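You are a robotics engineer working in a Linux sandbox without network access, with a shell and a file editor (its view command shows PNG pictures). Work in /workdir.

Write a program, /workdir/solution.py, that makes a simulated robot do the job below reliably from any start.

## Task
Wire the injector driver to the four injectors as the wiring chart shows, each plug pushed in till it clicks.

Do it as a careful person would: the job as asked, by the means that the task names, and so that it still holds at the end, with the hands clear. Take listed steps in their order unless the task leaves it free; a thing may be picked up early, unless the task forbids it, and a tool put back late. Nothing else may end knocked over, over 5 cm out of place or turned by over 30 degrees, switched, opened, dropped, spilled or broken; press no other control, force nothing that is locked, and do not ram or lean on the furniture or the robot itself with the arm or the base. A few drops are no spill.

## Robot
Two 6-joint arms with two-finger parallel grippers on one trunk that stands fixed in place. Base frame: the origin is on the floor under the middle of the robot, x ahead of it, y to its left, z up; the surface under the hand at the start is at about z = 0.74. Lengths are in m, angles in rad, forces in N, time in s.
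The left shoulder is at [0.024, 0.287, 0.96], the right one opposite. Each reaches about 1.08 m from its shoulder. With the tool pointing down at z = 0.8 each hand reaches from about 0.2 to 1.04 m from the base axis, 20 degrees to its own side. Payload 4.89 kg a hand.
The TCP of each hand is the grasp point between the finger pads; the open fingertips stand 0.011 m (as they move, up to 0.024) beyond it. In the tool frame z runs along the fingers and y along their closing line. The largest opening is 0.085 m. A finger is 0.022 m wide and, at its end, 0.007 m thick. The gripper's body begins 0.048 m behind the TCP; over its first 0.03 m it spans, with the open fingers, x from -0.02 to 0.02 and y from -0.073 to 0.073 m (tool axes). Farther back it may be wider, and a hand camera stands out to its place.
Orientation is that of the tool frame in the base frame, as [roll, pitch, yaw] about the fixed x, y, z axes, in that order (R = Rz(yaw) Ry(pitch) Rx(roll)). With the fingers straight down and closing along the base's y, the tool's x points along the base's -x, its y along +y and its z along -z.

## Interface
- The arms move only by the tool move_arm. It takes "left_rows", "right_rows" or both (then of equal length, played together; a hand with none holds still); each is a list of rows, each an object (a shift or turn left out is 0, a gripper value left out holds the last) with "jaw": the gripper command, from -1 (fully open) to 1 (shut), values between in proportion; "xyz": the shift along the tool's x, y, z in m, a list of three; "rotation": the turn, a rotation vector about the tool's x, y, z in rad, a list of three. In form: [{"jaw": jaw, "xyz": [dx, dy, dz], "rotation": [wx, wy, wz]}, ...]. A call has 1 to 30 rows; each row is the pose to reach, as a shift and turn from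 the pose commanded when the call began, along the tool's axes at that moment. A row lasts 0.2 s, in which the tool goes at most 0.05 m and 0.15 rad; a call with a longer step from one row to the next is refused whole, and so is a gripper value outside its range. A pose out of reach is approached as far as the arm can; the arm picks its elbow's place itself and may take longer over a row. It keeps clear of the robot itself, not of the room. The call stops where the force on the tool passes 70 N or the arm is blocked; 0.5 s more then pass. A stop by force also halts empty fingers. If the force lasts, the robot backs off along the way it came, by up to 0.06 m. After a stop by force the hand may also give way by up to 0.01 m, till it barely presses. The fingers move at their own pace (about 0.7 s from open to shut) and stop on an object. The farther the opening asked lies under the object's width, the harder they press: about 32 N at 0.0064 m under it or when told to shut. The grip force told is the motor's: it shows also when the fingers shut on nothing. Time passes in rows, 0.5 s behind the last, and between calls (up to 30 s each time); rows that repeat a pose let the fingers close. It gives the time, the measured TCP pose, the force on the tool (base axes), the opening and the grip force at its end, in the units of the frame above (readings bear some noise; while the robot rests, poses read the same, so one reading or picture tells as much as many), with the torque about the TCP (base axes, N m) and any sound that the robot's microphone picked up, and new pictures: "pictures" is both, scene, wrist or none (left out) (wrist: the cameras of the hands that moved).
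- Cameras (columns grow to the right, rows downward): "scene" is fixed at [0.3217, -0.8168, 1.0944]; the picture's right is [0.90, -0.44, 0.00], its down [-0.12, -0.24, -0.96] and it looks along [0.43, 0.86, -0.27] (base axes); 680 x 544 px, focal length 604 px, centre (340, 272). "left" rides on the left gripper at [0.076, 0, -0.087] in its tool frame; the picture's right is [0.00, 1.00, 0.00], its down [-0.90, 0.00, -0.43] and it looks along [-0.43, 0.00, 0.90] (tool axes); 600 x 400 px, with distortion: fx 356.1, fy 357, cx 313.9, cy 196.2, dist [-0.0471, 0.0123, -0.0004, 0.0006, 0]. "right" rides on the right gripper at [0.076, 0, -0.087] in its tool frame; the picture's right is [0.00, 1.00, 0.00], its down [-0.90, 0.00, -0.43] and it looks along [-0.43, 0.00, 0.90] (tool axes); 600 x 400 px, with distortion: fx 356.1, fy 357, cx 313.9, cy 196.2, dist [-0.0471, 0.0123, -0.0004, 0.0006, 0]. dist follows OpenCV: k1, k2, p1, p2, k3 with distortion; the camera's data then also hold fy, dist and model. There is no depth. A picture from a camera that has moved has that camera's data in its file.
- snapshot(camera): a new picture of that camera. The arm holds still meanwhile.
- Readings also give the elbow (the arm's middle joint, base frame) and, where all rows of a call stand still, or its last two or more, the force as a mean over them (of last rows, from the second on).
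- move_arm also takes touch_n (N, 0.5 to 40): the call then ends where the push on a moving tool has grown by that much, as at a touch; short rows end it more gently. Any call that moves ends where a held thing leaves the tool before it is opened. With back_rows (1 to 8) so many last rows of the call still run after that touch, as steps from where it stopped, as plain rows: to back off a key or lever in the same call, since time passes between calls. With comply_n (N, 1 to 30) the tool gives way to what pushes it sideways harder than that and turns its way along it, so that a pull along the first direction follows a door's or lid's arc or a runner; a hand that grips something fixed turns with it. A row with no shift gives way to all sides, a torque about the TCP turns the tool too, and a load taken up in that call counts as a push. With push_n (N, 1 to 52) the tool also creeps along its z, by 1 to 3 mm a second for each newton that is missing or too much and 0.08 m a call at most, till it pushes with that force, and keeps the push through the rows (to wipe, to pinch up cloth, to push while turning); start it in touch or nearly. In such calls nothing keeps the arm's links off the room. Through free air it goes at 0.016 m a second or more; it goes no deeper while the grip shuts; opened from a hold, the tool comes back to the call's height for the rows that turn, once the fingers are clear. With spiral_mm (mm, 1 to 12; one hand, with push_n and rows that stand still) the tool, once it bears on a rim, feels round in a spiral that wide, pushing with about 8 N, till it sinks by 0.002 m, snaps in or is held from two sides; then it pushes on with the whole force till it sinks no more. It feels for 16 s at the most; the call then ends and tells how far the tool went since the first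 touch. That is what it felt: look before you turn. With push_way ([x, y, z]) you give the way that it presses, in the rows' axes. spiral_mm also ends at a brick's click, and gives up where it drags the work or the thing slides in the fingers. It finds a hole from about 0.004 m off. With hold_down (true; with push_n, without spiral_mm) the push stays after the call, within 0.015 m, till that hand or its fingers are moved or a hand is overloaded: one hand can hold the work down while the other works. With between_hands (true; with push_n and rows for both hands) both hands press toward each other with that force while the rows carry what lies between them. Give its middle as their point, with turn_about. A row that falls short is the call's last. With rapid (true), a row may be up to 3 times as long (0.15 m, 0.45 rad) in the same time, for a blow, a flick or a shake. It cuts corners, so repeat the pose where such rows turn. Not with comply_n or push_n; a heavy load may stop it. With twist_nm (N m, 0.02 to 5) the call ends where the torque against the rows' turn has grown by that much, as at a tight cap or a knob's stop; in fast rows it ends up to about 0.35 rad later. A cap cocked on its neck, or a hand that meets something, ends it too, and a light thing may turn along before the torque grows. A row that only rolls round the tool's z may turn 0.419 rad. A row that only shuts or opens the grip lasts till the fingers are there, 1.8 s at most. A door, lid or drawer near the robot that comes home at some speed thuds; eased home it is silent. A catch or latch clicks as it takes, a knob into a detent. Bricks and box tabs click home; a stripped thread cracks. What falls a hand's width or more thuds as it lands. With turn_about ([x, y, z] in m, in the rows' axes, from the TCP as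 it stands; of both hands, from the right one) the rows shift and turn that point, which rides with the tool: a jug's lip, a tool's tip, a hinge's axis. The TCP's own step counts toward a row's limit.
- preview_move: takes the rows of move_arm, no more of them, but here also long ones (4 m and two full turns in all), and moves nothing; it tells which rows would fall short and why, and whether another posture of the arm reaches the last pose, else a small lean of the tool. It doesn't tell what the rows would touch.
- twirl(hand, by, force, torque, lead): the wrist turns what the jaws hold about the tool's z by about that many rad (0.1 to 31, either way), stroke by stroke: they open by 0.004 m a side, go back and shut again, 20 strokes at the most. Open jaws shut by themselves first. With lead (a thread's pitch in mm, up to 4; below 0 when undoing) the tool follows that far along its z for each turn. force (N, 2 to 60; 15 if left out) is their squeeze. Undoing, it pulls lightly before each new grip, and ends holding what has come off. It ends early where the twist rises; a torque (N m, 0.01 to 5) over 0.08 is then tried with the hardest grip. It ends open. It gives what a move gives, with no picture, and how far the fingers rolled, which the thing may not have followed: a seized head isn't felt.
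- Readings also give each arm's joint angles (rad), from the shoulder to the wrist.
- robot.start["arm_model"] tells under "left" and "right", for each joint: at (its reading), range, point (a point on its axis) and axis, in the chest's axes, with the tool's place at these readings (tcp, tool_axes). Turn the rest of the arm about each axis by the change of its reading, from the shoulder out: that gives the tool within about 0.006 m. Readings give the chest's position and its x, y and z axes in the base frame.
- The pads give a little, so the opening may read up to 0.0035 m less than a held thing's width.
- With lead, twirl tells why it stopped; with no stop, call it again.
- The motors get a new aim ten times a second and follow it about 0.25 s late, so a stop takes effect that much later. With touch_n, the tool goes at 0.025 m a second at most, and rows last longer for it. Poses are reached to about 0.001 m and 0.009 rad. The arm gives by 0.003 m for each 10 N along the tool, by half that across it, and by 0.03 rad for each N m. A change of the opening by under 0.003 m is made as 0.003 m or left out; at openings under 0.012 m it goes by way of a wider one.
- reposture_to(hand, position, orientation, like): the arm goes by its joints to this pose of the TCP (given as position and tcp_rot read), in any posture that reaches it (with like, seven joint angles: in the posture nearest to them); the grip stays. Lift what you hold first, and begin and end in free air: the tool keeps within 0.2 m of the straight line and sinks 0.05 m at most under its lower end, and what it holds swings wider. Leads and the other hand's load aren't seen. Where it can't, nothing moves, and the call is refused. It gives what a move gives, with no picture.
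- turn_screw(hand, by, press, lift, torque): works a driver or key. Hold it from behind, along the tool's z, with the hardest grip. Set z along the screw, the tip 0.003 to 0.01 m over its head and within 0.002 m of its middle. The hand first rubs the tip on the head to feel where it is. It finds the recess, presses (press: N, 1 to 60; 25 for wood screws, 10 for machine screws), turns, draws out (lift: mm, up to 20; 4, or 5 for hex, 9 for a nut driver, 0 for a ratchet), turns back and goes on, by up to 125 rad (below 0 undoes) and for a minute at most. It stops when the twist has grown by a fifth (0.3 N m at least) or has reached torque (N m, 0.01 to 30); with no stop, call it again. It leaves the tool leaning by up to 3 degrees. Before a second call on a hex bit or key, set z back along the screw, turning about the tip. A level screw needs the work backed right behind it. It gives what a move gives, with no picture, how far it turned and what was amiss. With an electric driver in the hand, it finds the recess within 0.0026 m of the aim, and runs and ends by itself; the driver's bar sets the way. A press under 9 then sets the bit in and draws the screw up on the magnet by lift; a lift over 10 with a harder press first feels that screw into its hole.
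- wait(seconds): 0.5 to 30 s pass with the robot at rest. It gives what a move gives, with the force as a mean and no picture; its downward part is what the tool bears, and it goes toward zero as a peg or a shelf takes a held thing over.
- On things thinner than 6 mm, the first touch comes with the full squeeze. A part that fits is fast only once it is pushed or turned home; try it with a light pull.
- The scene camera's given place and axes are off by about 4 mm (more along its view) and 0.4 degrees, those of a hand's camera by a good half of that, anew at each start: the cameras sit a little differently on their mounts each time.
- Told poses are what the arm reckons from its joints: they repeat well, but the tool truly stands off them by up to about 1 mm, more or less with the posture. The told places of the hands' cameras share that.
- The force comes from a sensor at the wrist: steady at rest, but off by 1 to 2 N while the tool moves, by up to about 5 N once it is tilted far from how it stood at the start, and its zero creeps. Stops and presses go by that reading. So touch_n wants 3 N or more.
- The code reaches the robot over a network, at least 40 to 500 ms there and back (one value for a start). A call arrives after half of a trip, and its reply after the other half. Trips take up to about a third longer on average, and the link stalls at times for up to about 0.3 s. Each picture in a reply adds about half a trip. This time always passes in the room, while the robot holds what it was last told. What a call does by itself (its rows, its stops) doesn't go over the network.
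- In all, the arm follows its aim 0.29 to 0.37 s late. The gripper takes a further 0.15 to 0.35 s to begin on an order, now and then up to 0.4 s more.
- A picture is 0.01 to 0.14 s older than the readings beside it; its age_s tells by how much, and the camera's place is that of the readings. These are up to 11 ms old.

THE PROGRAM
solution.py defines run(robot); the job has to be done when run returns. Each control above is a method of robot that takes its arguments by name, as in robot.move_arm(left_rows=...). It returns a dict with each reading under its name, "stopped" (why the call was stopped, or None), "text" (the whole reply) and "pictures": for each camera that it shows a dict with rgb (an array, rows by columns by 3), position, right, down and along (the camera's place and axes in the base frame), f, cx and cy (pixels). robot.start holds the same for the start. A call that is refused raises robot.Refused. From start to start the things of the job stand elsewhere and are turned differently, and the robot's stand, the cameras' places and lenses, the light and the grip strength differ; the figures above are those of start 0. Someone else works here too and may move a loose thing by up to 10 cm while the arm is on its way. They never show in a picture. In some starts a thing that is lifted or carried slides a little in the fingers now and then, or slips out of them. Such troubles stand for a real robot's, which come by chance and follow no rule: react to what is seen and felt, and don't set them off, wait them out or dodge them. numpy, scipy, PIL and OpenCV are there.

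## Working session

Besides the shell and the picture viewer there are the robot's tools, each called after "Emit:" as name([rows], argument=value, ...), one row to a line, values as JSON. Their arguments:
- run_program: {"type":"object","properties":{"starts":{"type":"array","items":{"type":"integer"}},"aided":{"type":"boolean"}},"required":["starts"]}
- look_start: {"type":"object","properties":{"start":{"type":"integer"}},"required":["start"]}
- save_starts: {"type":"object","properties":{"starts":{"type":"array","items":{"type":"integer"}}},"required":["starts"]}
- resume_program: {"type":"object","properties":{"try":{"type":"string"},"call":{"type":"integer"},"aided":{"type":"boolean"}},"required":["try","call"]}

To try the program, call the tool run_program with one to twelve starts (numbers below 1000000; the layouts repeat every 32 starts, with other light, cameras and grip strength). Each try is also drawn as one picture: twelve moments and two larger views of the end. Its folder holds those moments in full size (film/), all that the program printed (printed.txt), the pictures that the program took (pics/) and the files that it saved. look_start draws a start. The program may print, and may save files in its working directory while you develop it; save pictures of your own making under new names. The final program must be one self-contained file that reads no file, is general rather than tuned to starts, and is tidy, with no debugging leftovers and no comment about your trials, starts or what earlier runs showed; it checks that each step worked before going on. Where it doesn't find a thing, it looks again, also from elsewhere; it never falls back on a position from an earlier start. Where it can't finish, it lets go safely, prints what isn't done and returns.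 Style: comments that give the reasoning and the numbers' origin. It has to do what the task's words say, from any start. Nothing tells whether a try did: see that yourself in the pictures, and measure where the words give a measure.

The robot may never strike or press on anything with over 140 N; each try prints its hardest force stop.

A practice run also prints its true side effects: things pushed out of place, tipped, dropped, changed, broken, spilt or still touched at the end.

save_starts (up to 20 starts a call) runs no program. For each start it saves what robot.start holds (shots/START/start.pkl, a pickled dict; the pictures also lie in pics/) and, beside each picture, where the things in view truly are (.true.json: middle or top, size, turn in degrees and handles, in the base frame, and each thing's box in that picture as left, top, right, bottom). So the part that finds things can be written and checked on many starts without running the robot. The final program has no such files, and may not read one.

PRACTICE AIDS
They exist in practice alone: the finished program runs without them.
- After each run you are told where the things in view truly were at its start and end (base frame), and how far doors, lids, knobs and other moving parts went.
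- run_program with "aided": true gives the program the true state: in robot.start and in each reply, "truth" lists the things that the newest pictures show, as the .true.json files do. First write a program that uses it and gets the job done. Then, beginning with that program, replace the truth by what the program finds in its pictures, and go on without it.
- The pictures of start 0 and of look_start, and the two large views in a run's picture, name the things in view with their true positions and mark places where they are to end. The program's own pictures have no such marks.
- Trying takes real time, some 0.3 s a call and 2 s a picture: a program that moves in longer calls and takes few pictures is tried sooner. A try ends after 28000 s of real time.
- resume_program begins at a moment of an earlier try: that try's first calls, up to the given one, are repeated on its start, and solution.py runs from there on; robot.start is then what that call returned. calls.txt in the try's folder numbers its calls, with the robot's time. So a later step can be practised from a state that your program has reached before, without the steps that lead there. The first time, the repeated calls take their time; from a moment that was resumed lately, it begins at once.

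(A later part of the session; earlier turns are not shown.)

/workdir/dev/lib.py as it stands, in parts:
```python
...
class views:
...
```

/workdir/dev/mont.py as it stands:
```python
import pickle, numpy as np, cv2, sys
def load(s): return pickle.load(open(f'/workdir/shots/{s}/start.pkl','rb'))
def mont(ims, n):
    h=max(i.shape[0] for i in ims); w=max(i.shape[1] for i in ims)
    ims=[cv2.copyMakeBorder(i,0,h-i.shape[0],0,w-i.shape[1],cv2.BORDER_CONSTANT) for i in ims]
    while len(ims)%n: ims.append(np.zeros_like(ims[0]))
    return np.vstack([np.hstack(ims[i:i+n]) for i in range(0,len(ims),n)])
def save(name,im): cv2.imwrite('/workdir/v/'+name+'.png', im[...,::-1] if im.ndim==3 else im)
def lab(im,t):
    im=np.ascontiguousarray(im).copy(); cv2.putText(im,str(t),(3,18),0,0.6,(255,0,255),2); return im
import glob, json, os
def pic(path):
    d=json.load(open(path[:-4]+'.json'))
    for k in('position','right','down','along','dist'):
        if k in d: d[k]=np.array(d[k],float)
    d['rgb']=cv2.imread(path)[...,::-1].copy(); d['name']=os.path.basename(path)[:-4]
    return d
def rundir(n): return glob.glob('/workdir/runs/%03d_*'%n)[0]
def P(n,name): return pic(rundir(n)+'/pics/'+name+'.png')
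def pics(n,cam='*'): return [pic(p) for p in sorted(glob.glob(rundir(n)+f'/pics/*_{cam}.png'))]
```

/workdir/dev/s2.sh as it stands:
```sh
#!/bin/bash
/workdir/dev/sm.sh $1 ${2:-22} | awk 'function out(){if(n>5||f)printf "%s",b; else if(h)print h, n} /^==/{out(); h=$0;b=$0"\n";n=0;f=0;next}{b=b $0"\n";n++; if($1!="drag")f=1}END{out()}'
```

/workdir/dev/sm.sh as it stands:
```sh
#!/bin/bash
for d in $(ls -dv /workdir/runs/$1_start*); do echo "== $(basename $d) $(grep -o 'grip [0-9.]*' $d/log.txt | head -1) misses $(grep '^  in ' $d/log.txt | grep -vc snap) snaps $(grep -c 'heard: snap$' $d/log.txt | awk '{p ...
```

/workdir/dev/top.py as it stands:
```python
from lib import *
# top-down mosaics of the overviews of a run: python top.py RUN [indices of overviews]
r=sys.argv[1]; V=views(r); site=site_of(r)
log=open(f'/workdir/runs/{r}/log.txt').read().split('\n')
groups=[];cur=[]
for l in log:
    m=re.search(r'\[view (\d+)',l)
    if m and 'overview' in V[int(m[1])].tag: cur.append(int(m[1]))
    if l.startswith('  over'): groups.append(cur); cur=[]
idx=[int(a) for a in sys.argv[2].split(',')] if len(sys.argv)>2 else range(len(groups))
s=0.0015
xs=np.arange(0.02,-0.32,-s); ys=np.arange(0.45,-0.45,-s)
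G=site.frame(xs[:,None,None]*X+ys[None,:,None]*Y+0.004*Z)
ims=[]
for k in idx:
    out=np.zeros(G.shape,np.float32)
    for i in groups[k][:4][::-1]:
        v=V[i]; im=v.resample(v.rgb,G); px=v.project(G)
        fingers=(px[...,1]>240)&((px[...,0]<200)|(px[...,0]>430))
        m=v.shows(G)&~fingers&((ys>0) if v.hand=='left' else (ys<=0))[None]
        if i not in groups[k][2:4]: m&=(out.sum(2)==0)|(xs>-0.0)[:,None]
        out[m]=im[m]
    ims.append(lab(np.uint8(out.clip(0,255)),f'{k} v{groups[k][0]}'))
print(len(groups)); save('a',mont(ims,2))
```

Emit:
run_program(starts=[123,72,107,128,129,130,131,132])

```text
start 123: the program ran to its end; ended at 457 s after 306 calls; force stops 0; side effects: none; picture: runs/026_start123/film.png
truly, at the start (base frame, m): red injector lead middle [0.733, 0.091, 0.743]; red round plug middle [0.693, 0.346, 0.748], turned 9.0 degrees; red square plug middle [0.772, -0.163, 0.748], turned -171.0 degrees; yellow injector lead middle [0.654, -0.106, 0.744]; yellow round plug middle [0.754, 0.118, 0.748], turned -40.0 degrees; yellow square plug middle [0.636, -0.358, 0.748], turned -178.0 degrees; green injector lead middle [0.633, 0.05, 0.743]; green round plug middle [0.603, 0.306, 0.748], turned 5.0 degrees; green square plug middle [0.665, -0.205, 0.748], turned -173.0 degrees; blue injector lead middle [0.564, 0.061, 0.743]; blue round plug middle [0.558, 0.319, 0.748], turned 1.0 degrees; blue square plug middle [0.57, -0.196, 0.748], turned -179.0 degrees
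truly, at the end (base frame, m): red injector lead middle [0.697, 0.059, 0.784]; red round plug middle [0.801, 0.202, 0.785], turned -90.0 degrees; red square plug middle [0.801, -0.079, 0.868], turned -90.0 degrees; yellow injector lead middle [0.707, -0.017, 0.795]; yellow round plug middle [0.801, 0.154, 0.785], turned -90.0 degrees; yellow square plug middle [0.801, -0.187, 0.868], turned -91.0 degrees; green injector lead middle [0.704, -0.072, 0.803]; green round plug middle [0.801, 0.106, 0.785], turned -90.0 degrees; green square plug middle [0.801, -0.241, 0.868], turned -90.0 degrees; blue injector lead middle [0.68, -0.043, 0.79]; blue round plug middle [0.801, 0.058, 0.785], turned -90.0 degrees; blue square plug middle [0.801, -0.133, 0.868], turned -90.0 degrees; yellow inlet cap middle [0.733, 0.565, 0.749], turned -90.0 degrees; small drive hub middle [0.755, -0.615, 0.759], turned -90.0 degrees; brass restrictor middle [0.808, 0.589, 0.757], turned -90.0 degrees; red outlet cap middle [0.675, 0.62, 0.752], turned -90.0 degrees
All eight plugs have clicked and are home. | cpu 19

start 72: the program ran to its end; ended at 593 s after 459 calls; force stops 0; side effects: none; picture: runs/026_start72/film.png
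truly, at the start (base frame, m): red injector lead middle [0.783, 0.008, 0.744]; red round plug middle [0.733, 0.26, 0.748], turned 11.0 degrees; red square plug middle [0.828, -0.243, 0.748], turned -175.0 degrees; yellow injector lead middle [0.644, -0.116, 0.743]; yellow round plug middle [0.645, 0.141, 0.748], turned 0.0 degrees; yellow square plug middle [0.643, -0.373, 0.748], turned 180.0 degrees; green injector lead middle [0.802, -0.055, 0.743]; green round plug middle [0.8, 0.202, 0.748], turned 3.0 degrees; green square plug middle [0.789, -0.312, 0.748], turned 175.0 degrees; blue injector lead middle [0.77, -0.202, 0.743]; blue round plug middle [0.709, 0.048, 0.748], turned 14.0 degrees; blue square plug middle [0.83, -0.452, 0.748], turned -167.0 degrees; yellow inlet cap middle [0.783, 0.515, 0.749], turned -90.0 degrees; red outlet cap middle [0.725, 0.57, 0.752], turned -90.0 degrees
truly, at the end (base frame, m): red injector lead middle [0.747, 0.005, 0.783]; red round plug middle [0.851, 0.152, 0.785], turned -90.0 degrees; red square plug middle [0.851, -0.129, 0.868], turned -90.0 degrees; yellow injector lead middle [0.754, -0.067, 0.798]; yellow round plug middle [0.851, 0.104, 0.785], turned -90.0 degrees; yellow square plug middle [0.851, -0.237, 0.868], turned -91.0 degrees; green injector lead middle [0.754, -0.123, 0.804]; green round plug middle [0.851, 0.056, 0.785], turned -90.0 degrees; green square plug middle [0.851, -0.291, 0.868], turned -90.0 degrees; blue injector lead middle [0.73, -0.093, 0.79]; blue round plug middle [0.851, 0.008, 0.785], turned -90.0 degrees; blue square plug middle [0.851, -0.183, 0.868], turned -90.0 degrees; yellow inlet cap middle [0.783, 0.515, 0.749], turned -90.0 degrees; small drive hub middle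 [0.805, -0.665, 0.759], turned -90.0 degrees; red outlet cap middle [0.725, 0.57, 0.752], turned -90.0 degrees; large pilot ring middle [0.895, -0.665, 0.751], turned -90.0 degrees
All eight plugs have clicked and are home. | cpu 30

start 107: the program ran to its end; ended at 551 s after 413 calls; force stops 0; side effects: none; picture: runs/026_start107/film.png
truly, at the start (base frame, m): red injector lead middle [0.734, 0.09, 0.744]; red round plug middle [0.784, 0.342, 0.748], turned -7.0 degrees; red square plug middle [0.679, -0.161, 0.748], turned 170.0 degrees; yellow injector lead middle [0.611, 0.049, 0.743]; yellow round plug middle [0.626, 0.306, 0.748], turned -3.0 degrees; yellow square plug middle [0.596, -0.207, 0.748], turned 177.0 degrees; green injector lead middle [0.728, -0.015, 0.745]; green round plug middle [0.752, 0.24, 0.749], turned -5.0 degrees; green square plug middle [0.704, -0.27, 0.748], turned 171.0 degrees; blue injector lead middle [0.678, 0.01, 0.743]; blue round plug middle [0.696, 0.267, 0.748], turned -4.0 degrees; blue square plug middle [0.66, -0.246, 0.748], turned 176.0 degrees; yellow inlet cap middle [0.733, 0.565, 0.749], turned -90.0 degrees; small drive hub middle [0.755, -0.615, 0.759], turned -90.0 degrees; red outlet cap middle [0.675, 0.62, 0.752], turned -90.0 degrees
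truly, at the end (base frame, m): red injector lead middle [0.703, 0.039, 0.783]; red round plug middle [0.801, 0.202, 0.785], turned -89.0 degrees; red square plug middle [0.801, -0.079, 0.868], turned -90.0 degrees; yellow injector lead middle [0.707, -0.018, 0.795]; yellow round plug middle [0.801, 0.154, 0.785], turned -90.0 degrees; yellow square plug middle [0.801, -0.187, 0.868], turned -91.0 degrees; green injector lead middle [0.71, -0.067, 0.796]; green round plug middle [0.801, 0.106, 0.785], turned -90.0 degrees; green square plug middle [0.801, -0.241, 0.868], turned -91.0 degrees; blue injector lead middle [0.681, -0.045, 0.788]; blue round plug middle [0.801, 0.058, 0.785], turned -90.0 degrees; blue square plug middle [0.801, -0.133, 0.868], turned -90.0 degrees; yellow inlet cap middle [0.733, 0.565, 0.749], turned -90.0 degrees; small drive hub middle [0.755, -0.615, 0.759], turned -90.0 degrees; brass restrictor middle [0.808, 0.589, 0.757], turned -90.0 degrees; red outlet cap middle [0.675, 0.62, 0.752], turned -90.0 degrees
All eight plugs have clicked and are home. | cpu 30

start 128: the program ran to its end; ended at 385 s after 305 calls; force stops 0; side effects: none; picture: runs/026_start128/film.png
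truly, at the start (base frame, m): red injector lead middle [0.679, 0.026, 0.744]; red round plug middle [0.598, 0.265, 0.748], turned 12.0 degrees; red square plug middle [0.715, -0.212, 0.748], turned 164.0 degrees; yellow injector lead middle [0.595, -0.088, 0.743]; yellow round plug middle [0.603, 0.17, 0.748], turned -2.0 degrees; yellow square plug middle [0.586, -0.344, 0.748], turned 178.0 degrees; green injector lead middle [0.786, -0.007, 0.743]; green round plug middle [0.784, 0.251, 0.748], turned 0.0 degrees; green square plug middle [0.787, -0.264, 0.748], turned -180.0 degrees; blue injector lead middle [0.672, 0.023, 0.743]; blue round plug middle [0.7, 0.279, 0.748], turned -7.0 degrees; blue square plug middle [0.639, -0.232, 0.748], turned 173.0 degrees; yellow inlet cap middle [0.733, 0.515, 0.749], turned -90.0 degrees; brass restrictor middle [0.808, 0.539, 0.757], turned -90.0 degrees; red outlet cap middle [0.675, 0.57, 0.752], turned -90.0 degrees; red outlet cap middle [0.733, 0.57, 0.752], turned -90.0 degrees
truly, at the end (base frame, m): red injector lead middle [0.698, 0.006, 0.782]; red round plug middle [0.801, 0.152, 0.785], turned -89.0 degrees; red square plug middle [0.801, -0.129, 0.868], turned -91.0 degrees; yellow injector lead middle [0.705, -0.067, 0.798]; yellow round plug middle [0.801, 0.104, 0.785], turned -90.0 degrees; yellow square plug middle [0.801, -0.237, 0.868], turned -91.0 degrees; green injector lead middle [0.705, -0.123, 0.8]; green round plug middle [0.801, 0.056, 0.785], turned -90.0 degrees; green square plug middle [0.801, -0.291, 0.868], turned -91.0 degrees; blue injector lead middle [0.68, -0.093, 0.791]; blue round plug middle [0.801, 0.008, 0.785], turned -90.0 degrees; blue square plug middle [0.801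, -0.183, 0.868], turned -90.0 degrees; small drive hub middle [0.755, -0.665, 0.759], turned -90.0 degrees; brass restrictor middle [0.808, 0.539, 0.757], turned -90.0 degrees; large pilot ring middle [0.845, -0.665, 0.751], turned -90.0 degrees; copper seal ring middle [0.852, 0.539, 0.764], turned -90.0 degrees
All eight plugs have clicked and are home. | cpu 18

start 129: the program ran to its end; ended at 505 s after 400 calls; force stops 0; side effects: none; picture: runs/026_start129/film.png
truly, at the start (base frame, m): red injector lead middle [0.766, 0.043, 0.743]; red round plug middle [0.796, 0.299, 0.748], turned -7.0 degrees; red square plug middle [0.734, -0.212, 0.748], turned 178.0 degrees; yellow injector lead middle [0.608, -0.054, 0.743]; yellow round plug middle [0.604, 0.204, 0.748], turned 1.0 degrees; yellow square plug middle [0.611, -0.311, 0.748], turned -179.0 degrees; green injector lead middle [0.761, -0.043, 0.745]; green round plug middle [0.727, 0.197, 0.748], turned -17.0 degrees; green square plug middle [0.819, -0.284, 0.748], turned 176.0 degrees; blue injector lead middle [0.807, -0.164, 0.743]; blue round plug middle [0.833, 0.092, 0.748], turned -6.0 degrees; blue square plug middle [0.781, -0.42, 0.748], turned 174.0 degrees
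truly, at the end (base frame, m): red injector lead middle [0.744, 0.009, 0.787]; red round plug middle [0.851, 0.152, 0.786], turned -90.0 degrees; red square plug middle [0.851, -0.129, 0.868], turned -90.0 degrees; yellow injector lead middle [0.754, -0.067, 0.8]; yellow round plug middle [0.851, 0.104, 0.785], turned -90.0 degrees; yellow square plug middle [0.851, -0.237, 0.868], turned -91.0 degrees; green injector lead middle [0.76, -0.124, 0.794]; green round plug middle [0.851, 0.056, 0.785], turned -90.0 degrees; green square plug middle [0.851, -0.291, 0.868], turned -90.0 degrees; blue injector lead middle [0.732, -0.093, 0.785]; blue round plug middle [0.851, 0.008, 0.785], turned -90.0 degrees; blue square plug middle [0.851, -0.183, 0.868], turned -90.0 degrees; small drive hub middle [0.805, -0.665, 0.759], turned -90.0 degrees; large pilot ring middle [0.895, -0.665, 0.751], turned -90.0 degrees; seal tin middle [0.715, -0.73, 0.753], turned -90.0 degrees; large drive hub middle [0.805, -0.765, 0.761], turned -90.0 degrees
All eight plugs have clicked and are home. | cpu 28

start 130: the program ran to its end; ended at 482 s after 383 calls; force stops 0; side effects: none; picture: runs/026_start130/film.png
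truly, at the start (base frame, m): red injector lead middle [0.662, 0.118, 0.743]; red round plug middle [0.647, 0.368, 0.748], turned -14.0 degrees; red square plug middle [0.678, -0.133, 0.748], turned 179.0 degrees; yellow injector lead middle [0.573, 0.128, 0.743]; yellow round plug middle [0.565, 0.385, 0.748], turned 2.0 degrees; yellow square plug middle [0.581, -0.129, 0.748], turned -178.0 degrees; green injector lead middle [0.749, -0.011, 0.743]; green round plug middle [0.765, 0.246, 0.748], turned -3.0 degrees; green square plug middle [0.734, -0.268, 0.748], turned 177.0 degrees; blue injector lead middle [0.668, 0.049, 0.744]; blue round plug middle [0.702, 0.302, 0.748], turned -15.0 degrees; blue square plug middle [0.668, -0.207, 0.748], turned -179.0 degrees; small drive hub middle [0.755, -0.565, 0.759], turned -90.0 degrees
truly, at the end (base frame, m): red injector lead middle [0.694, 0.109, 0.787]; red round plug middle [0.801, 0.252, 0.785], turned -90.0 degrees; red square plug middle [0.801, -0.029, 0.868], turned -90.0 degrees; yellow injector lead middle [0.705, 0.032, 0.799]; yellow round plug middle [0.801, 0.204, 0.785], turned -90.0 degrees; yellow square plug middle [0.801, -0.137, 0.868], turned -90.0 degrees; green injector lead middle [0.704, -0.023, 0.802]; green round plug middle [0.802, 0.156, 0.785], turned -90.0 degrees; green square plug middle [0.801, -0.191, 0.868], turned -91.0 degrees; blue injector lead middle [0.683, 0.006, 0.783]; blue round plug middle [0.801, 0.108, 0.785], turned -90.0 degrees; blue square plug middle [0.801, -0.083, 0.868], turned -90.0 degrees; yellow inlet cap middle [0.733, 0.615, 0.749], turned -90.0 degrees; small drive hub middle [0.755, -0.565, 0.759], turned -90.0 degrees; brass restrictor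 middle [0.808, 0.639, 0.757], turned -90.0 degrees; red outlet cap middle [0.675, 0.67, 0.752], turned -90.0 degrees
All eight plugs have clicked and are home. | cpu 22

start 131: the program ran to its end; ended at 481 s after 316 calls; force stops 0; side effects: none; picture: runs/026_start131/film.png
truly, at the start (base frame, m): red injector lead middle [0.745, -0.144, 0.743]; red round plug middle [0.755, 0.113, 0.748], turned -2.0 degrees; red square plug middle [0.734, -0.401, 0.748], turned 178.0 degrees; yellow injector lead middle [0.659, -0.272, 0.743]; yellow round plug middle [0.648, -0.015, 0.748], turned 3.0 degrees; yellow square plug middle [0.673, -0.529, 0.748], turned -177.0 degrees; green injector lead middle [0.827, -0.125, 0.743]; green round plug middle [0.851, 0.131, 0.748], turned -5.0 degrees; green square plug middle [0.803, -0.381, 0.748], turned 175.0 degrees; blue injector lead middle [0.684, -0.053, 0.743]; blue round plug middle [0.691, 0.205, 0.748], turned -3.0 degrees; blue square plug middle [0.7, -0.308, 0.748], turned -170.0 degrees
truly, at the end (base frame, m): red injector lead middle [0.748, -0.093, 0.782]; red round plug middle [0.851, 0.052, 0.785], turned -90.0 degrees; red square plug middle [0.851, -0.229, 0.868], turned -90.0 degrees; yellow injector lead middle [0.755, -0.167, 0.797]; yellow round plug middle [0.851, 0.004, 0.785], turned -89.0 degrees; yellow square plug middle [0.851, -0.337, 0.868], turned -91.0 degrees; green injector lead middle [0.756, -0.223, 0.799]; green round plug middle [0.851, -0.044, 0.785], turned -90.0 degrees; green square plug middle [0.851, -0.391, 0.868], turned -90.0 degrees; blue injector lead middle [0.729, -0.193, 0.79]; blue round plug middle [0.851, -0.092, 0.785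], turned -90.0 degrees; blue square plug middle [0.851, -0.283, 0.868], turned -90.0 degrees; small drive hub middle [0.805, -0.765, 0.759], turned -90.0 degrees; large pilot ring middle [0.895, -0.765, 0.751], turned -90.0 degrees; seal tin middle [0.715, -0.83, 0.753], turned -90.0 degrees; large drive hub middle [0.805, -0.865, 0.761], turned -90.0 degrees
All eight plugs have clicked and are home. | cpu 19

start 132: the program ran to its end; ended at 499 s after 347 calls; force stops 0; side effects: none; picture: runs/026_start132/film.png
truly, at the start (base frame, m): red injector lead middle [0.799, -0.079, 0.743]; red round plug middle [0.793, 0.179, 0.748], turned 2.0 degrees; red square plug middle [0.805, -0.335, 0.748], turned -179.0 degrees; yellow injector lead middle [0.677, -0.248, 0.743]; yellow round plug middle [0.623, 0.004, 0.748], turned 12.0 degrees; yellow square plug middle [0.729, -0.499, 0.748], turned -169.0 degrees; green injector lead middle [0.762, -0.156, 0.743]; green round plug middle [0.702, 0.089, 0.748], turned 29.0 degrees; green square plug middle [0.761, -0.411, 0.748], turned 177.0 degrees; blue injector lead middle [0.692, -0.202, 0.744]; blue round plug middle [0.691, 0.054, 0.748], turned 6.0 degrees; blue square plug middle [0.664, -0.456, 0.748], turned 177.0 degrees
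truly, at the end (base frame, m): red injector lead middle [0.746, -0.092, 0.783]; red round plug middle [0.851, 0.052, 0.785], turned -90.0 degrees; red square plug middle [0.851, -0.229, 0.868], turned -90.0 degrees; yellow injector lead middle [0.754, -0.167, 0.801]; yellow round plug middle [0.851, 0.004, 0.785], turned -90.0 degrees; yellow square plug middle [0.851, -0.337, 0.868], turned -91.0 degrees; green injector lead middle [0.752, -0.222, 0.807]; green round plug middle [0.851, -0.044, 0.785], turned -90.0 degrees; blue injector lead middle [0.732, -0.192, 0.785]; blue round plug middle [0.851, -0.092, 0.785], turned -90.0 degrees; blue square plug middle [0.851, -0.283, 0.868], turned -90.0 degrees; yellow inlet cap middle [0.783, 0.415, 0.749], turned -90.0 degrees; small drive hub middle [0.805, -0.765, 0.759], turned -90.0 degrees; red outlet cap middle [0.725, 0.47, 0.752], turned -90.0 degrees; large pilot ring middle [0.895, -0.765, 0.751], turned -90.0 degrees; red outlet cap middle [0.783, 0.47, 0.752], turned -90.0 degrees
All eight plugs have clicked and are home. | cpu 21
```

```bash
cd /workdir; dev/s2.sh 026
```

```text
== 026_start72 grip 32.8 misses 0 snaps 8
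drag red square yaw 90 pitch 18 back 0 [ -37. -175.] to [-110. -200.]
drag blue round yaw -90 [-155. 118.] to [-180. 200.]
drag green round yaw -90 [-62. 273.] to [-80. 275.]
drag green square yaw 90 [ -83. -241.] to [-120. -230.]
drag blue square yaw 90 [ -47. -297.] to [ -70. -365.]
drag blue round yaw -90 [-181. 138.] to [-220. 140.]
drag blue square yaw 90 [ -70. -349.] to [-100. -365.]
== 026_start107 grip 39.0 misses 0 snaps 8
drag green round yaw -90 [-62. 261.] to [-80. 260.]
drag red square yaw 90 [-137. -142.] to [-190. -155.]
SETBACK green lead: another lead lies against the plug.
drag green round yaw -90 [-80. 238.] to [-150. 245.]
SETBACK green lead: another lead lies against the plug.
drag green round yaw -90 [-191. 222.] to [-160. 245.]
== 026_start123 grip 28.8 misses 0 snaps 8 1
== 026_start128 grip 29.0 misses 0 snaps 8 1
== 026_start129 grip 40.1 misses 1 snaps 8 5
== 026_start130 grip 27.1 misses 0 snaps 8
drag green round yaw -90 [-48. 216.] to [-140. 230.]
 #146 t162 bring !! stopped in row 6 (left hand): the held thing left the tool
SETBACK red lead: a plug slipped out of the fingers.
fallen [array([-235., 273., 8.])]
 #244 t290 bring !! stopped in row 3 (left hand): the held thing left the tool
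SETBACK yellow lead: a plug slipped out of the fingers.
fallen [array([-249., 355., 8.])]
== 026_start131 grip 22.3 misses 0 snaps 8 1
== 026_start132 grip 41.7 misses 0 snaps 8 2
```

```bash
cd /workdir; grep seated runs/026_start132/log.txt | tail -8; grep -v '^  #\|seated\|tug' runs/026_start129/log.txt | grep -B4 -A5 '  in .*[0-9] $' | cut -c1-160; grep -A16 '#146 t\|#244 t' runs/026_start130/log.txt | cut -c1-170; cd dev; python - <<'EOF'
from lib import *
V=views('026_start132'); n=len(V)
save('b',mont([V[n-1].raw,V[n-2].raw],2))
EOF
python top.py 026_start130
```

```text
  seated yellow round 0.94 [ 1.5 -0.  -0.2]
  seated green round 0.95 [ 1.3 -0.1 -0.1]
  seated red round 0.95 [ 1.4  0.4 -0.2]
  seated yellow square 0.93 [ 0.7  0.3 -0.3]
  seated blue square 0.85 [ 0.6  0.5 -0.2]
  seated blue round 0.94 [1.  0.1 0.2]
  seated green square 0.92 [ 0.7  0.1 -0.3]
  seated red square 0.93 [ 0.7  0.7 -0.1]
  on 0.9 14
  slide red round 0.65 [ -0.1  -0.1   0.8  -0.4 -17.4  -0.1]
  held red round 0.65 [  0.4  -0.1   0.3  -0.3 -24.2   0.5] False was [-3.5, 0.0, 19.3] grip 39.8
  socket red round 0.94 [-0.  -0.1  0.2]
  in [-2.  -0.3  0.1  3.2 18.   6. ] 26 
  slide red round 0.65 [-1.  -0.1  1.6 -0.9 38.2 -3.6]
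  held red round 0.67 [ 0.2 -0.   0.4 -0.6 24.1 -1.1] False was [-3.5, 0.0, 19.3] grip 39.7
  socket red round 0.98 [ 0.   0.  -0.1]
  in [ 1.8 -0.1 -1.5 -0.1 15.3  2.2] 13 heard: snap
  on 1.8 19
  #146 t162 bring | r [573.3 -200.3 833.5] e[23.4 15.9 0.4] a15 F[0.2 0.5 -0.2] w18.0 | l [567.3 293.1 829.8] e[17.6 15.6 0.4] a11 F[-0.1 0.0 0.8] w0.0 !! stopped in row 
Once more with the red lead: a plug slipped out of the fingers.
  #147 t164 clear_empty_hands | l [567.2 293.0 829.9] e[-0.1 -0.1 0.1] a0 F[0.0 0.2 0.8] w27.9
  #148 t168 withdraw | l [690.8 370.3 1013.1] e[0.3 0.1 -0.4] a2 F[-0.2 0.2 0.3] w27.9
  #150 t170 look_from | l [597.7 310.5 1003.4] e[0.0 0.3 -0.4] a1 F[0.3 0.3 0.3] w85.2
  #151 [view 34 left look_from]
  #153 t172 look_from | l [717.8 310.3 1003.3] e[0.1 0.0 -0.5] a1 F[0.5 0.2 0.5] w85.2
  #154 [view 35 left look_from]
fallen [array([-235.,  273.,    8.])]
  #155 t174 put_down | r [595.0 -216.2 798.3] e[0.1 0.0 0.2] a4 F[0.1 0.4 -0.5] w18.0
  #156 t176 put_down | r [594.4 -216.1 773.3] e[-0.5 0.1 0.2] a4 F[0.8 0.0 0.8] w18.0
  #157 t178 put_down | r [594.5 -216.0 773.3] e[-0.4 0.2 0.2] a8 F[0.2 0.3 0.6] w27.9
  #158 t182 withdraw | r [691.2 -309.4 1013.3] e[0.4 0.4 -0.2] a2 F[0.0 0.4 -0.4] w27.9
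  #161 t184 look_from | r [797.6 -109.9 986.9] e[0.0 0.2 -1.2] a9 F[0.8 -0.4 0.4] w85.2 | l [797.9 179.6 905.8] e[-0.3 -0.1 -0.1] a6 F[-0.2 0.3 0.4] w85.2
  #162 [view 36 right look_from]
  #163 [view 37 left look_from]
  seated blue square 0.93 [ 0.3 -0.  -0.2]
--
  #244 t290 bring | r [580.5 -121.9 800.7] e[-0.0 0.1 0.1] a2 F[0.2 0.1 -0.6] w18.0 | l [565.5 379.5 796.8] e[-0.1 0.6 0.3] a0 F[-0.3 -0.1 0.0] w0.0 !! stopped in row 3 (
Once more with the yellow lead: a plug slipped out of the fingers.
  #245 t291 clear_empty_hands | l [565.5 379.5 796.7] e[0.0 0.0 -0.1] a0 F[-0.3 -0.0 0.1] w27.9
  #246 t295 withdraw | l [690.6 370.3 1013.5] e[0.1 0.1 -0.0] a3 F[-0.3 0.7 0.4] w27.9
  #248 t297 look_from | l [597.6 310.3 1003.4] e[-0.1 0.1 -0.4] a2 F[0.1 0.0 0.5] w85.2
  #249 [view 54 left look_from]
  #251 t299 look_from | l [717.7 310.3 1003.4] e[0.0 0.0 -0.4] a3 F[0.0 0.3 0.6] w85.2
  #252 [view 55 left look_from]
fallen [array([-249.,  355.,    8.])]
  #253 t301 put_down | r [645.0 -176.7 798.1] e[0.1 0.2 -0.1] a2 F[0.2 0.4 -0.2] w18.0
  #254 t303 put_down | r [644.9 -176.8 773.0] e[-0.0 0.1 -0.2] a2 F[0.4 -0.4 0.2] w18.0
  #255 t305 put_down | r [644.8 -176.8 772.8] e[-0.1 0.1 -0.4] a3 F[0.6 0.0 0.2] w27.9
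  #256 t309 withdraw | r [690.8 -309.8 1014.1] e[0.0 -0.0 0.6] a6 F[-0.1 0.1 -0.2] w27.9
  #259 t311 look_from | r [797.1 -110.0 987.5] e[-0.5 0.1 -0.6] a3 F[1.0 -0.3 0.4] w85.2 | l [798.2 179.5 905.5] e[-0.0 -0.2 -0.4] a5 F[-0.3 0.2 0.2] w85.2
  #260 [view 56 right look_from]
  #261 [view 57 left look_from]
  seated blue round 0.94 [0.3 0.4 0.1]
7
```

View /workdir/v/b.png

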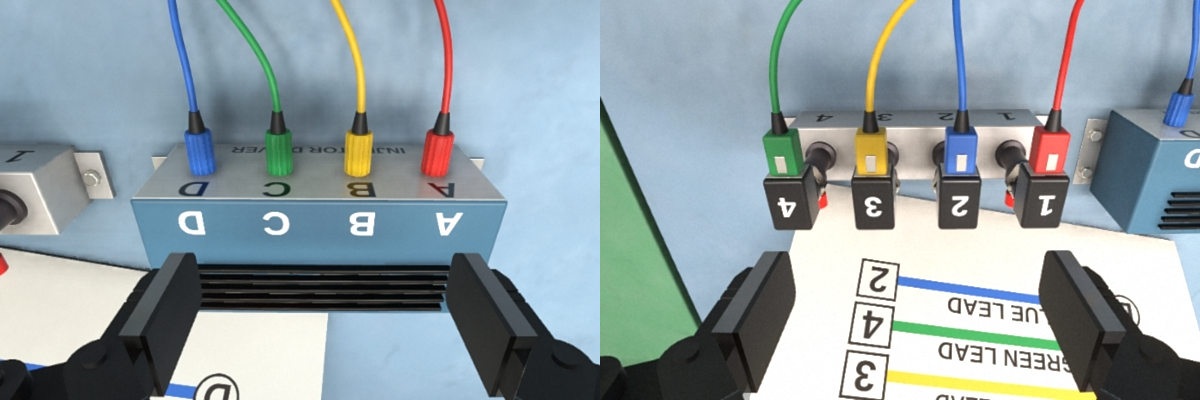

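View /workdir/v/a.png

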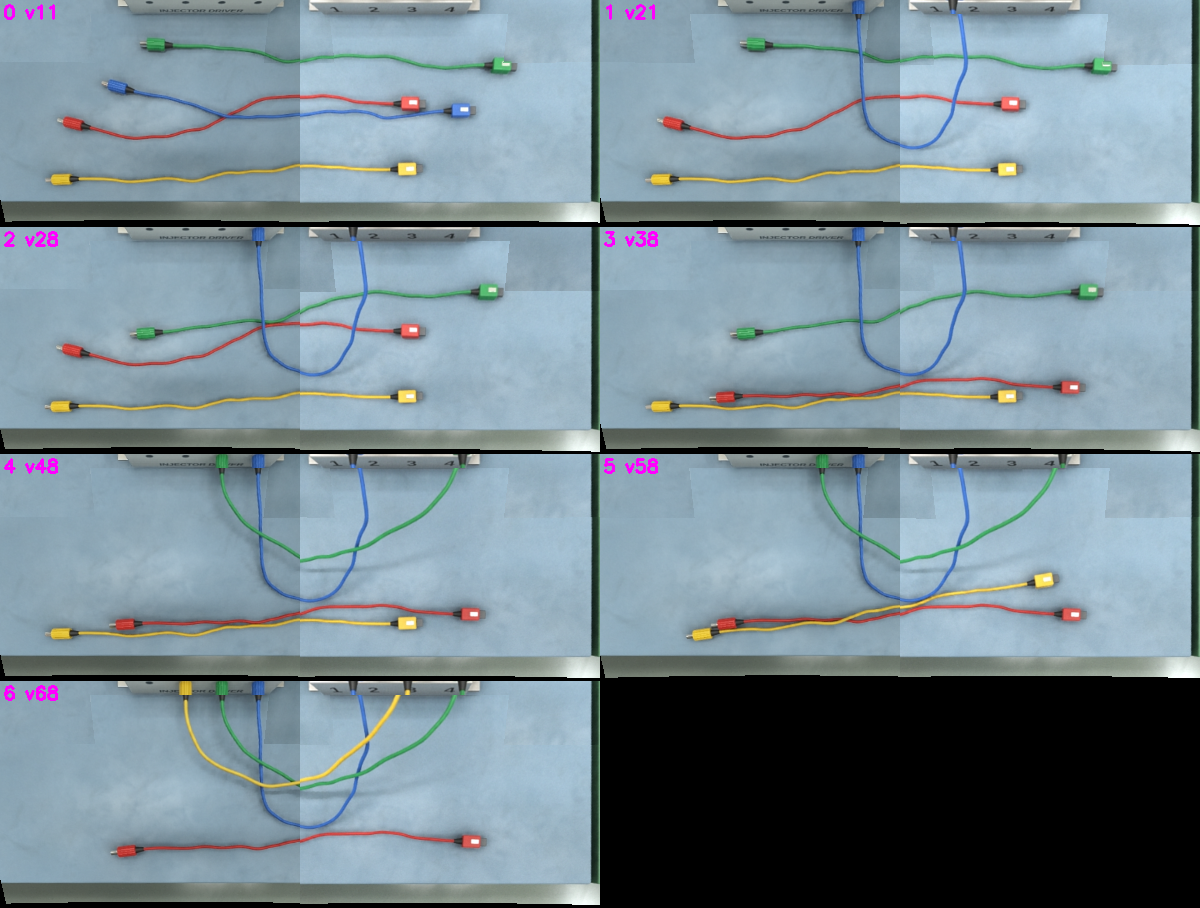

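```bash
cd /workdir; sed -n 40,200p src/b_sockets.py; cat src/c_chart.py; cat dev/lint.py
```

```text
    if kind is ROUND:
        return np.float32(1 - inside(np.hypot(y, z) - 0.00475))
    return np.float32(inside(np.maximum(y - 0.011, z - 0.009))
                      - 0.3 * inside(np.maximum(y - 0.0077, z - 0.005))
                      - 0.8 * inside(np.maximum(y - 0.0067, z - 0.004)))


def match_socket(view, kind, socket, reach=0.004, half=0.009):
    """The pixel of the socket expected at this pose, and how well it matches (up to 1)."""
    step = 0.0004
    pattern = socket_pattern(kind, face_grid(half, step))
    patch = view.resample(view.grey, socket(face_grid(half + reach, step)))
    score = cv2.matchTemplate(patch, pattern, cv2.TM_CCOEFF_NORMED)
    i, j = np.add(np.unravel_index(score[1:-1, 1:-1].argmax(), score[1:-1, 1:-1].shape), 1)
    middle = len(score) // 2
    y, z = j - middle + peak_offset(*score[i, j - 1:j + 2]), i - middle + peak_offset(*score[i - 1:i + 2, j])
    return view.project(socket([0, y * step, z * step])), float(score[i, j])


def find_row(view, kind):
    """A first pose for a row: four dark spots like its sockets, in line at its height and pitch."""
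    log = np.log(view.grey + 15)
    spots = []
    for size in (1.5, 2.5, 4.0):
        dark = cv2.GaussianBlur(log, (0, 0), 1.6 * size) - cv2.GaussianBlur(log, (0, 0), size)
        spots.append(np.argwhere((dark == ndimage.maximum_filter(dark, 7)) & (dark > 0.04))[:, ::-1])
    spots = np.vstack(spots)
    if len(spots) < 4:
        return None
    plane = (BENCH_GUESS + kind.height) * Z
    places, scores = [], []
    for place in view.on_plane(spots, plane):
        if 0.08 < view.camera.local(place)[2] < 0.7 and place[0] - view.camera.p[0] > 0.05:
            pixel, score = match_socket(view, kind, level(place, 0), reach=0.002, half=0.012)
            if score > 0.6:
                places.append(view.on_plane(pixel, plane)[0])
                scores.append(score)
    places, scores = np.array(places), np.array(scores)
    best, best_score = None, 0.7
    for first, last in itertools.permutations(places, 2):
        span = first - last
        stretch = abs(np.linalg.norm(span) / (3 * kind.pitch) - 1)
        if stretch > 0.05 or unit(span)[1] < 0.8:
            continue
        near = np.linalg.norm(np.linspace(first, last, 4)[:, None] - places, axis=2) < 0.003
        score = (near * scores).max(1).mean() - stretch
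        if near.any(1).all() and score > best_score:
            best, best_score = level((first + last) / 2, np.arctan2(-span[0], span[1])), score
    return best


def refine_row(views, kind, row):
    """The row's pose from several close views, or None if they don't bear it out."""
    for _ in range(2):
        seen = []
        for view in views:
            for i, socket in enumerate(socket_poses(kind, row)):
                pixel, score = match_socket(view, kind, socket, reach=0.008)
                if score > 0.8:
                    seen.append((view, i, pixel))
        if len(seen) < 6 or len({i for _, i, _ in seen}) < 4:
            return None

        def miss(x):
            sockets = socket_poses(kind, level(x[:3], x[3]))
            return np.concatenate([view.project(sockets[i].p) - pixel for view, i, pixel in seen])

        x = least_squares(miss, np.r_[row.p, row.heading], x_scale=0.001, loss="soft_l1").x
        row = level(x[:3], x[3])
    return row if np.median(abs(miss(x))) < 2 else None


# ---------------------------------------------------------------- the chart

def arc(x, y, rx, ry, start, end):
    angles = np.linspace(start, end, 12) * DEG
    return list(zip(x + rx * np.cos(angles), y - ry * np.sin(angles)))


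# The labels as pen strokes in a unit square (x to the right, y down).
STROKES = {
    "A": [[(0, 1), (0.5, 0), (1, 1)], [(0.17, 0.7), (0.83, 0.7)]],
    "B": [[(0, 0.48), (0, 0)] + arc(0.55, 0.24, 0.37, 0.24, 90, -90),
          arc(0.6, 0.74, 0.4, 0.26, 90, -90) + [(0, 1), (0, 0.48), (0.6, 0.48)]],
    "C": [arc(0.55, 0.5, 0.55, 0.5, 35, 325)],
    "D": [[(0, 1), (0, 0)] + arc(0.4, 0.5, 0.6, 0.5, 90, -90) + [(0, 1)]],
    "1": [[(0.05, 0.2), (0.52, 0), (0.52, 1)], [(0, 1), (1, 1)]],
    "2": [arc(0.5, 0.26, 0.48, 0.26, 165, -35) + [(0.15, 0.78), (0, 1), (1, 1)]],
    "3": [arc(0.48, 0.24, 0.46, 0.24, 160, -95), arc(0.5, 0.74, 0.5, 0.26, 95, -165)],
    "4": [[(0.76, 1), (0.76, 0), (0.62, 0), (0, 0.74), (1, 0.74)]],
}


def squared(ink):
    """Ink cropped and stretched to a standard square, with zero mean and unit length."""
    x, y, width, height = cv2.boundingRect(np.uint8(ink > 0.5))
    small = cv2.resize(np.float32(ink[y:y + height, x:x + width]), (24, 24), interpolation=cv2.INTER_AREA)
    small = cv2.GaussianBlur(small, (0, 0), 1.2).ravel()
    return unit(small - small.mean())


def drawn(label):
    lines = [np.int32(np.array(stroke) * [55, 80] + 12) for stroke in STROKES[label]]
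    return squared(cv2.polylines(np.zeros((104, 80), np.uint8), lines, False, 1, 15))


def find_bar(view, colour):
    """The two ends of the longest straight bar of this colour on white card."""
    best, best_length = None, 50
    for contour in cv2.findContours(np.uint8(view.mask[colour]), cv2.RETR_EXTERNAL, cv2.CHAIN_APPROX_NONE)[0]:
        middle, (length, width), angle = cv2.minAreaRect(contour)
        if length < width:
            length, width, angle = width, length, angle + 90
        if length < best_length or not 9 * width < length or cv2.contourArea(contour) < 0.6 * length * width:
            continue
        way = np.array([np.cos(angle * DEG), np.sin(angle * DEG)])
        line = middle + np.linspace(-0.5, 0.5, 21)[:, None] * length * way
        beside = np.vstack([line + side * (width / 2 + 3) * way[::-1] * [1, -1] for side in (-1, 1)])
        card = np.array([np.percentile(sample(view.rgb[..., k], beside), 70) for k in range(3)])
        if card.min() > 0.8 * card.max() and card[2] < 1.14 * card[0]:
            best, best_length = line[[0, -1]], length
    return best


def read_chart(view):
    """For each lead's colour the index of its socket in either row, or None if that isn't clear.
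    Each line of the chart is a letter, a coloured bar and a digit."""
    bars = {colour: find_bar(view, colour) for colour in COLOURS}
    if any(bar is None for bar in bars.values()):
        return None
    for colour, bar in bars.items():        # the reader's left end first
        first, second = view.rays(bar)
        bars[colour] = bar if np.cross(first, second)[2] < 0 else bar[::-1]
    order = sorted(COLOURS, key=lambda colour: -unit(view.rays(bars[colour].mean(0)))[0, 2])
    # Straightened, a bar is 4.4 times as long as the lines are apart.
    ends = np.float32([(x, 60 + 60 * line) for line in range(4) for x in (80, 344)])
    straighten = cv2.findHomography(np.vstack([bars[colour] for colour in order]), ends)[0]
    if straighten is None:
        return None
    sheet = cv2.warpPerspective(view.grey, straighten, (424, 300), flags=cv2.INTER_CUBIC)
    wiring = {colour: {} for colour in COLOURS}
    for kind, column in ((ROUND, 55), (SQUARE, 369)):
        scores = []
        for line in range(4):
            cell = sheet[60 * line + 30:60 * line + 91, column - 30:column + 31]
            marks, count = ndimage.label(cell < np.percentile(cell, [3, 80]).mean())
            central = np.bincount(marks[19:42, 19:42].ravel(), minlength=count + 2)[1:]
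            if central.max() < 30:
                return None
            glyph = squared(marks == central.argmax() + 1)
            scores.append([glyph @ drawn(label) for label in kind.labels])
        ranked = sorted((sum(scores[line][i] for line, i in enumerate(choice)), choice)
                        for choice in itertools.permutations(range(4)))
        if ranked[-1][0] < 4 * 0.6 or ranked[-1][0] - ranked[-2][0] < 0.15:
            return None
        for colour, i in zip(order, ranked[-1][1]):
            wiring[colour][kind] = i
    return wiring


import dis,builtins,runpy,types,re
src=open('/workdir/solution.py').read(); g=runpy.run_path('/workdir/solution.py')
used=set();attrs=set()
def walk(c):
    for i in dis.get_instructions(c):
        if i.opname in('LOAD_GLOBAL','LOAD_NAME'):
            used.add(i.argval)
            if i.opname=='LOAD_GLOBAL' and i.argval not in g and not hasattr(builtins,i.argval): print('UNDEFINED',i.argval,c.co_name)
        if i.opname in('LOAD_ATTR','LOAD_METHOD'): attrs.add(i.argval)
    for k in c.co_consts:
        if isinstance(k,types.CodeType): walk(k)
walk(compile(src,'s','exec'))
un=[n for n in g if n not in used and not n.startswith('_') and n!='run']+[m for m in re.findall(r'^    def (\w+)\(self',src,re.M) if m not in attrs and not m.startswith('_')]
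if un: print('unused',un)
L=[i+1 for i,l in enumerate(src.split('DEV HOOKS')[0].split('\n')) if len(l)>120 and '#DEV' not in l]
if L: print('long',L)
```

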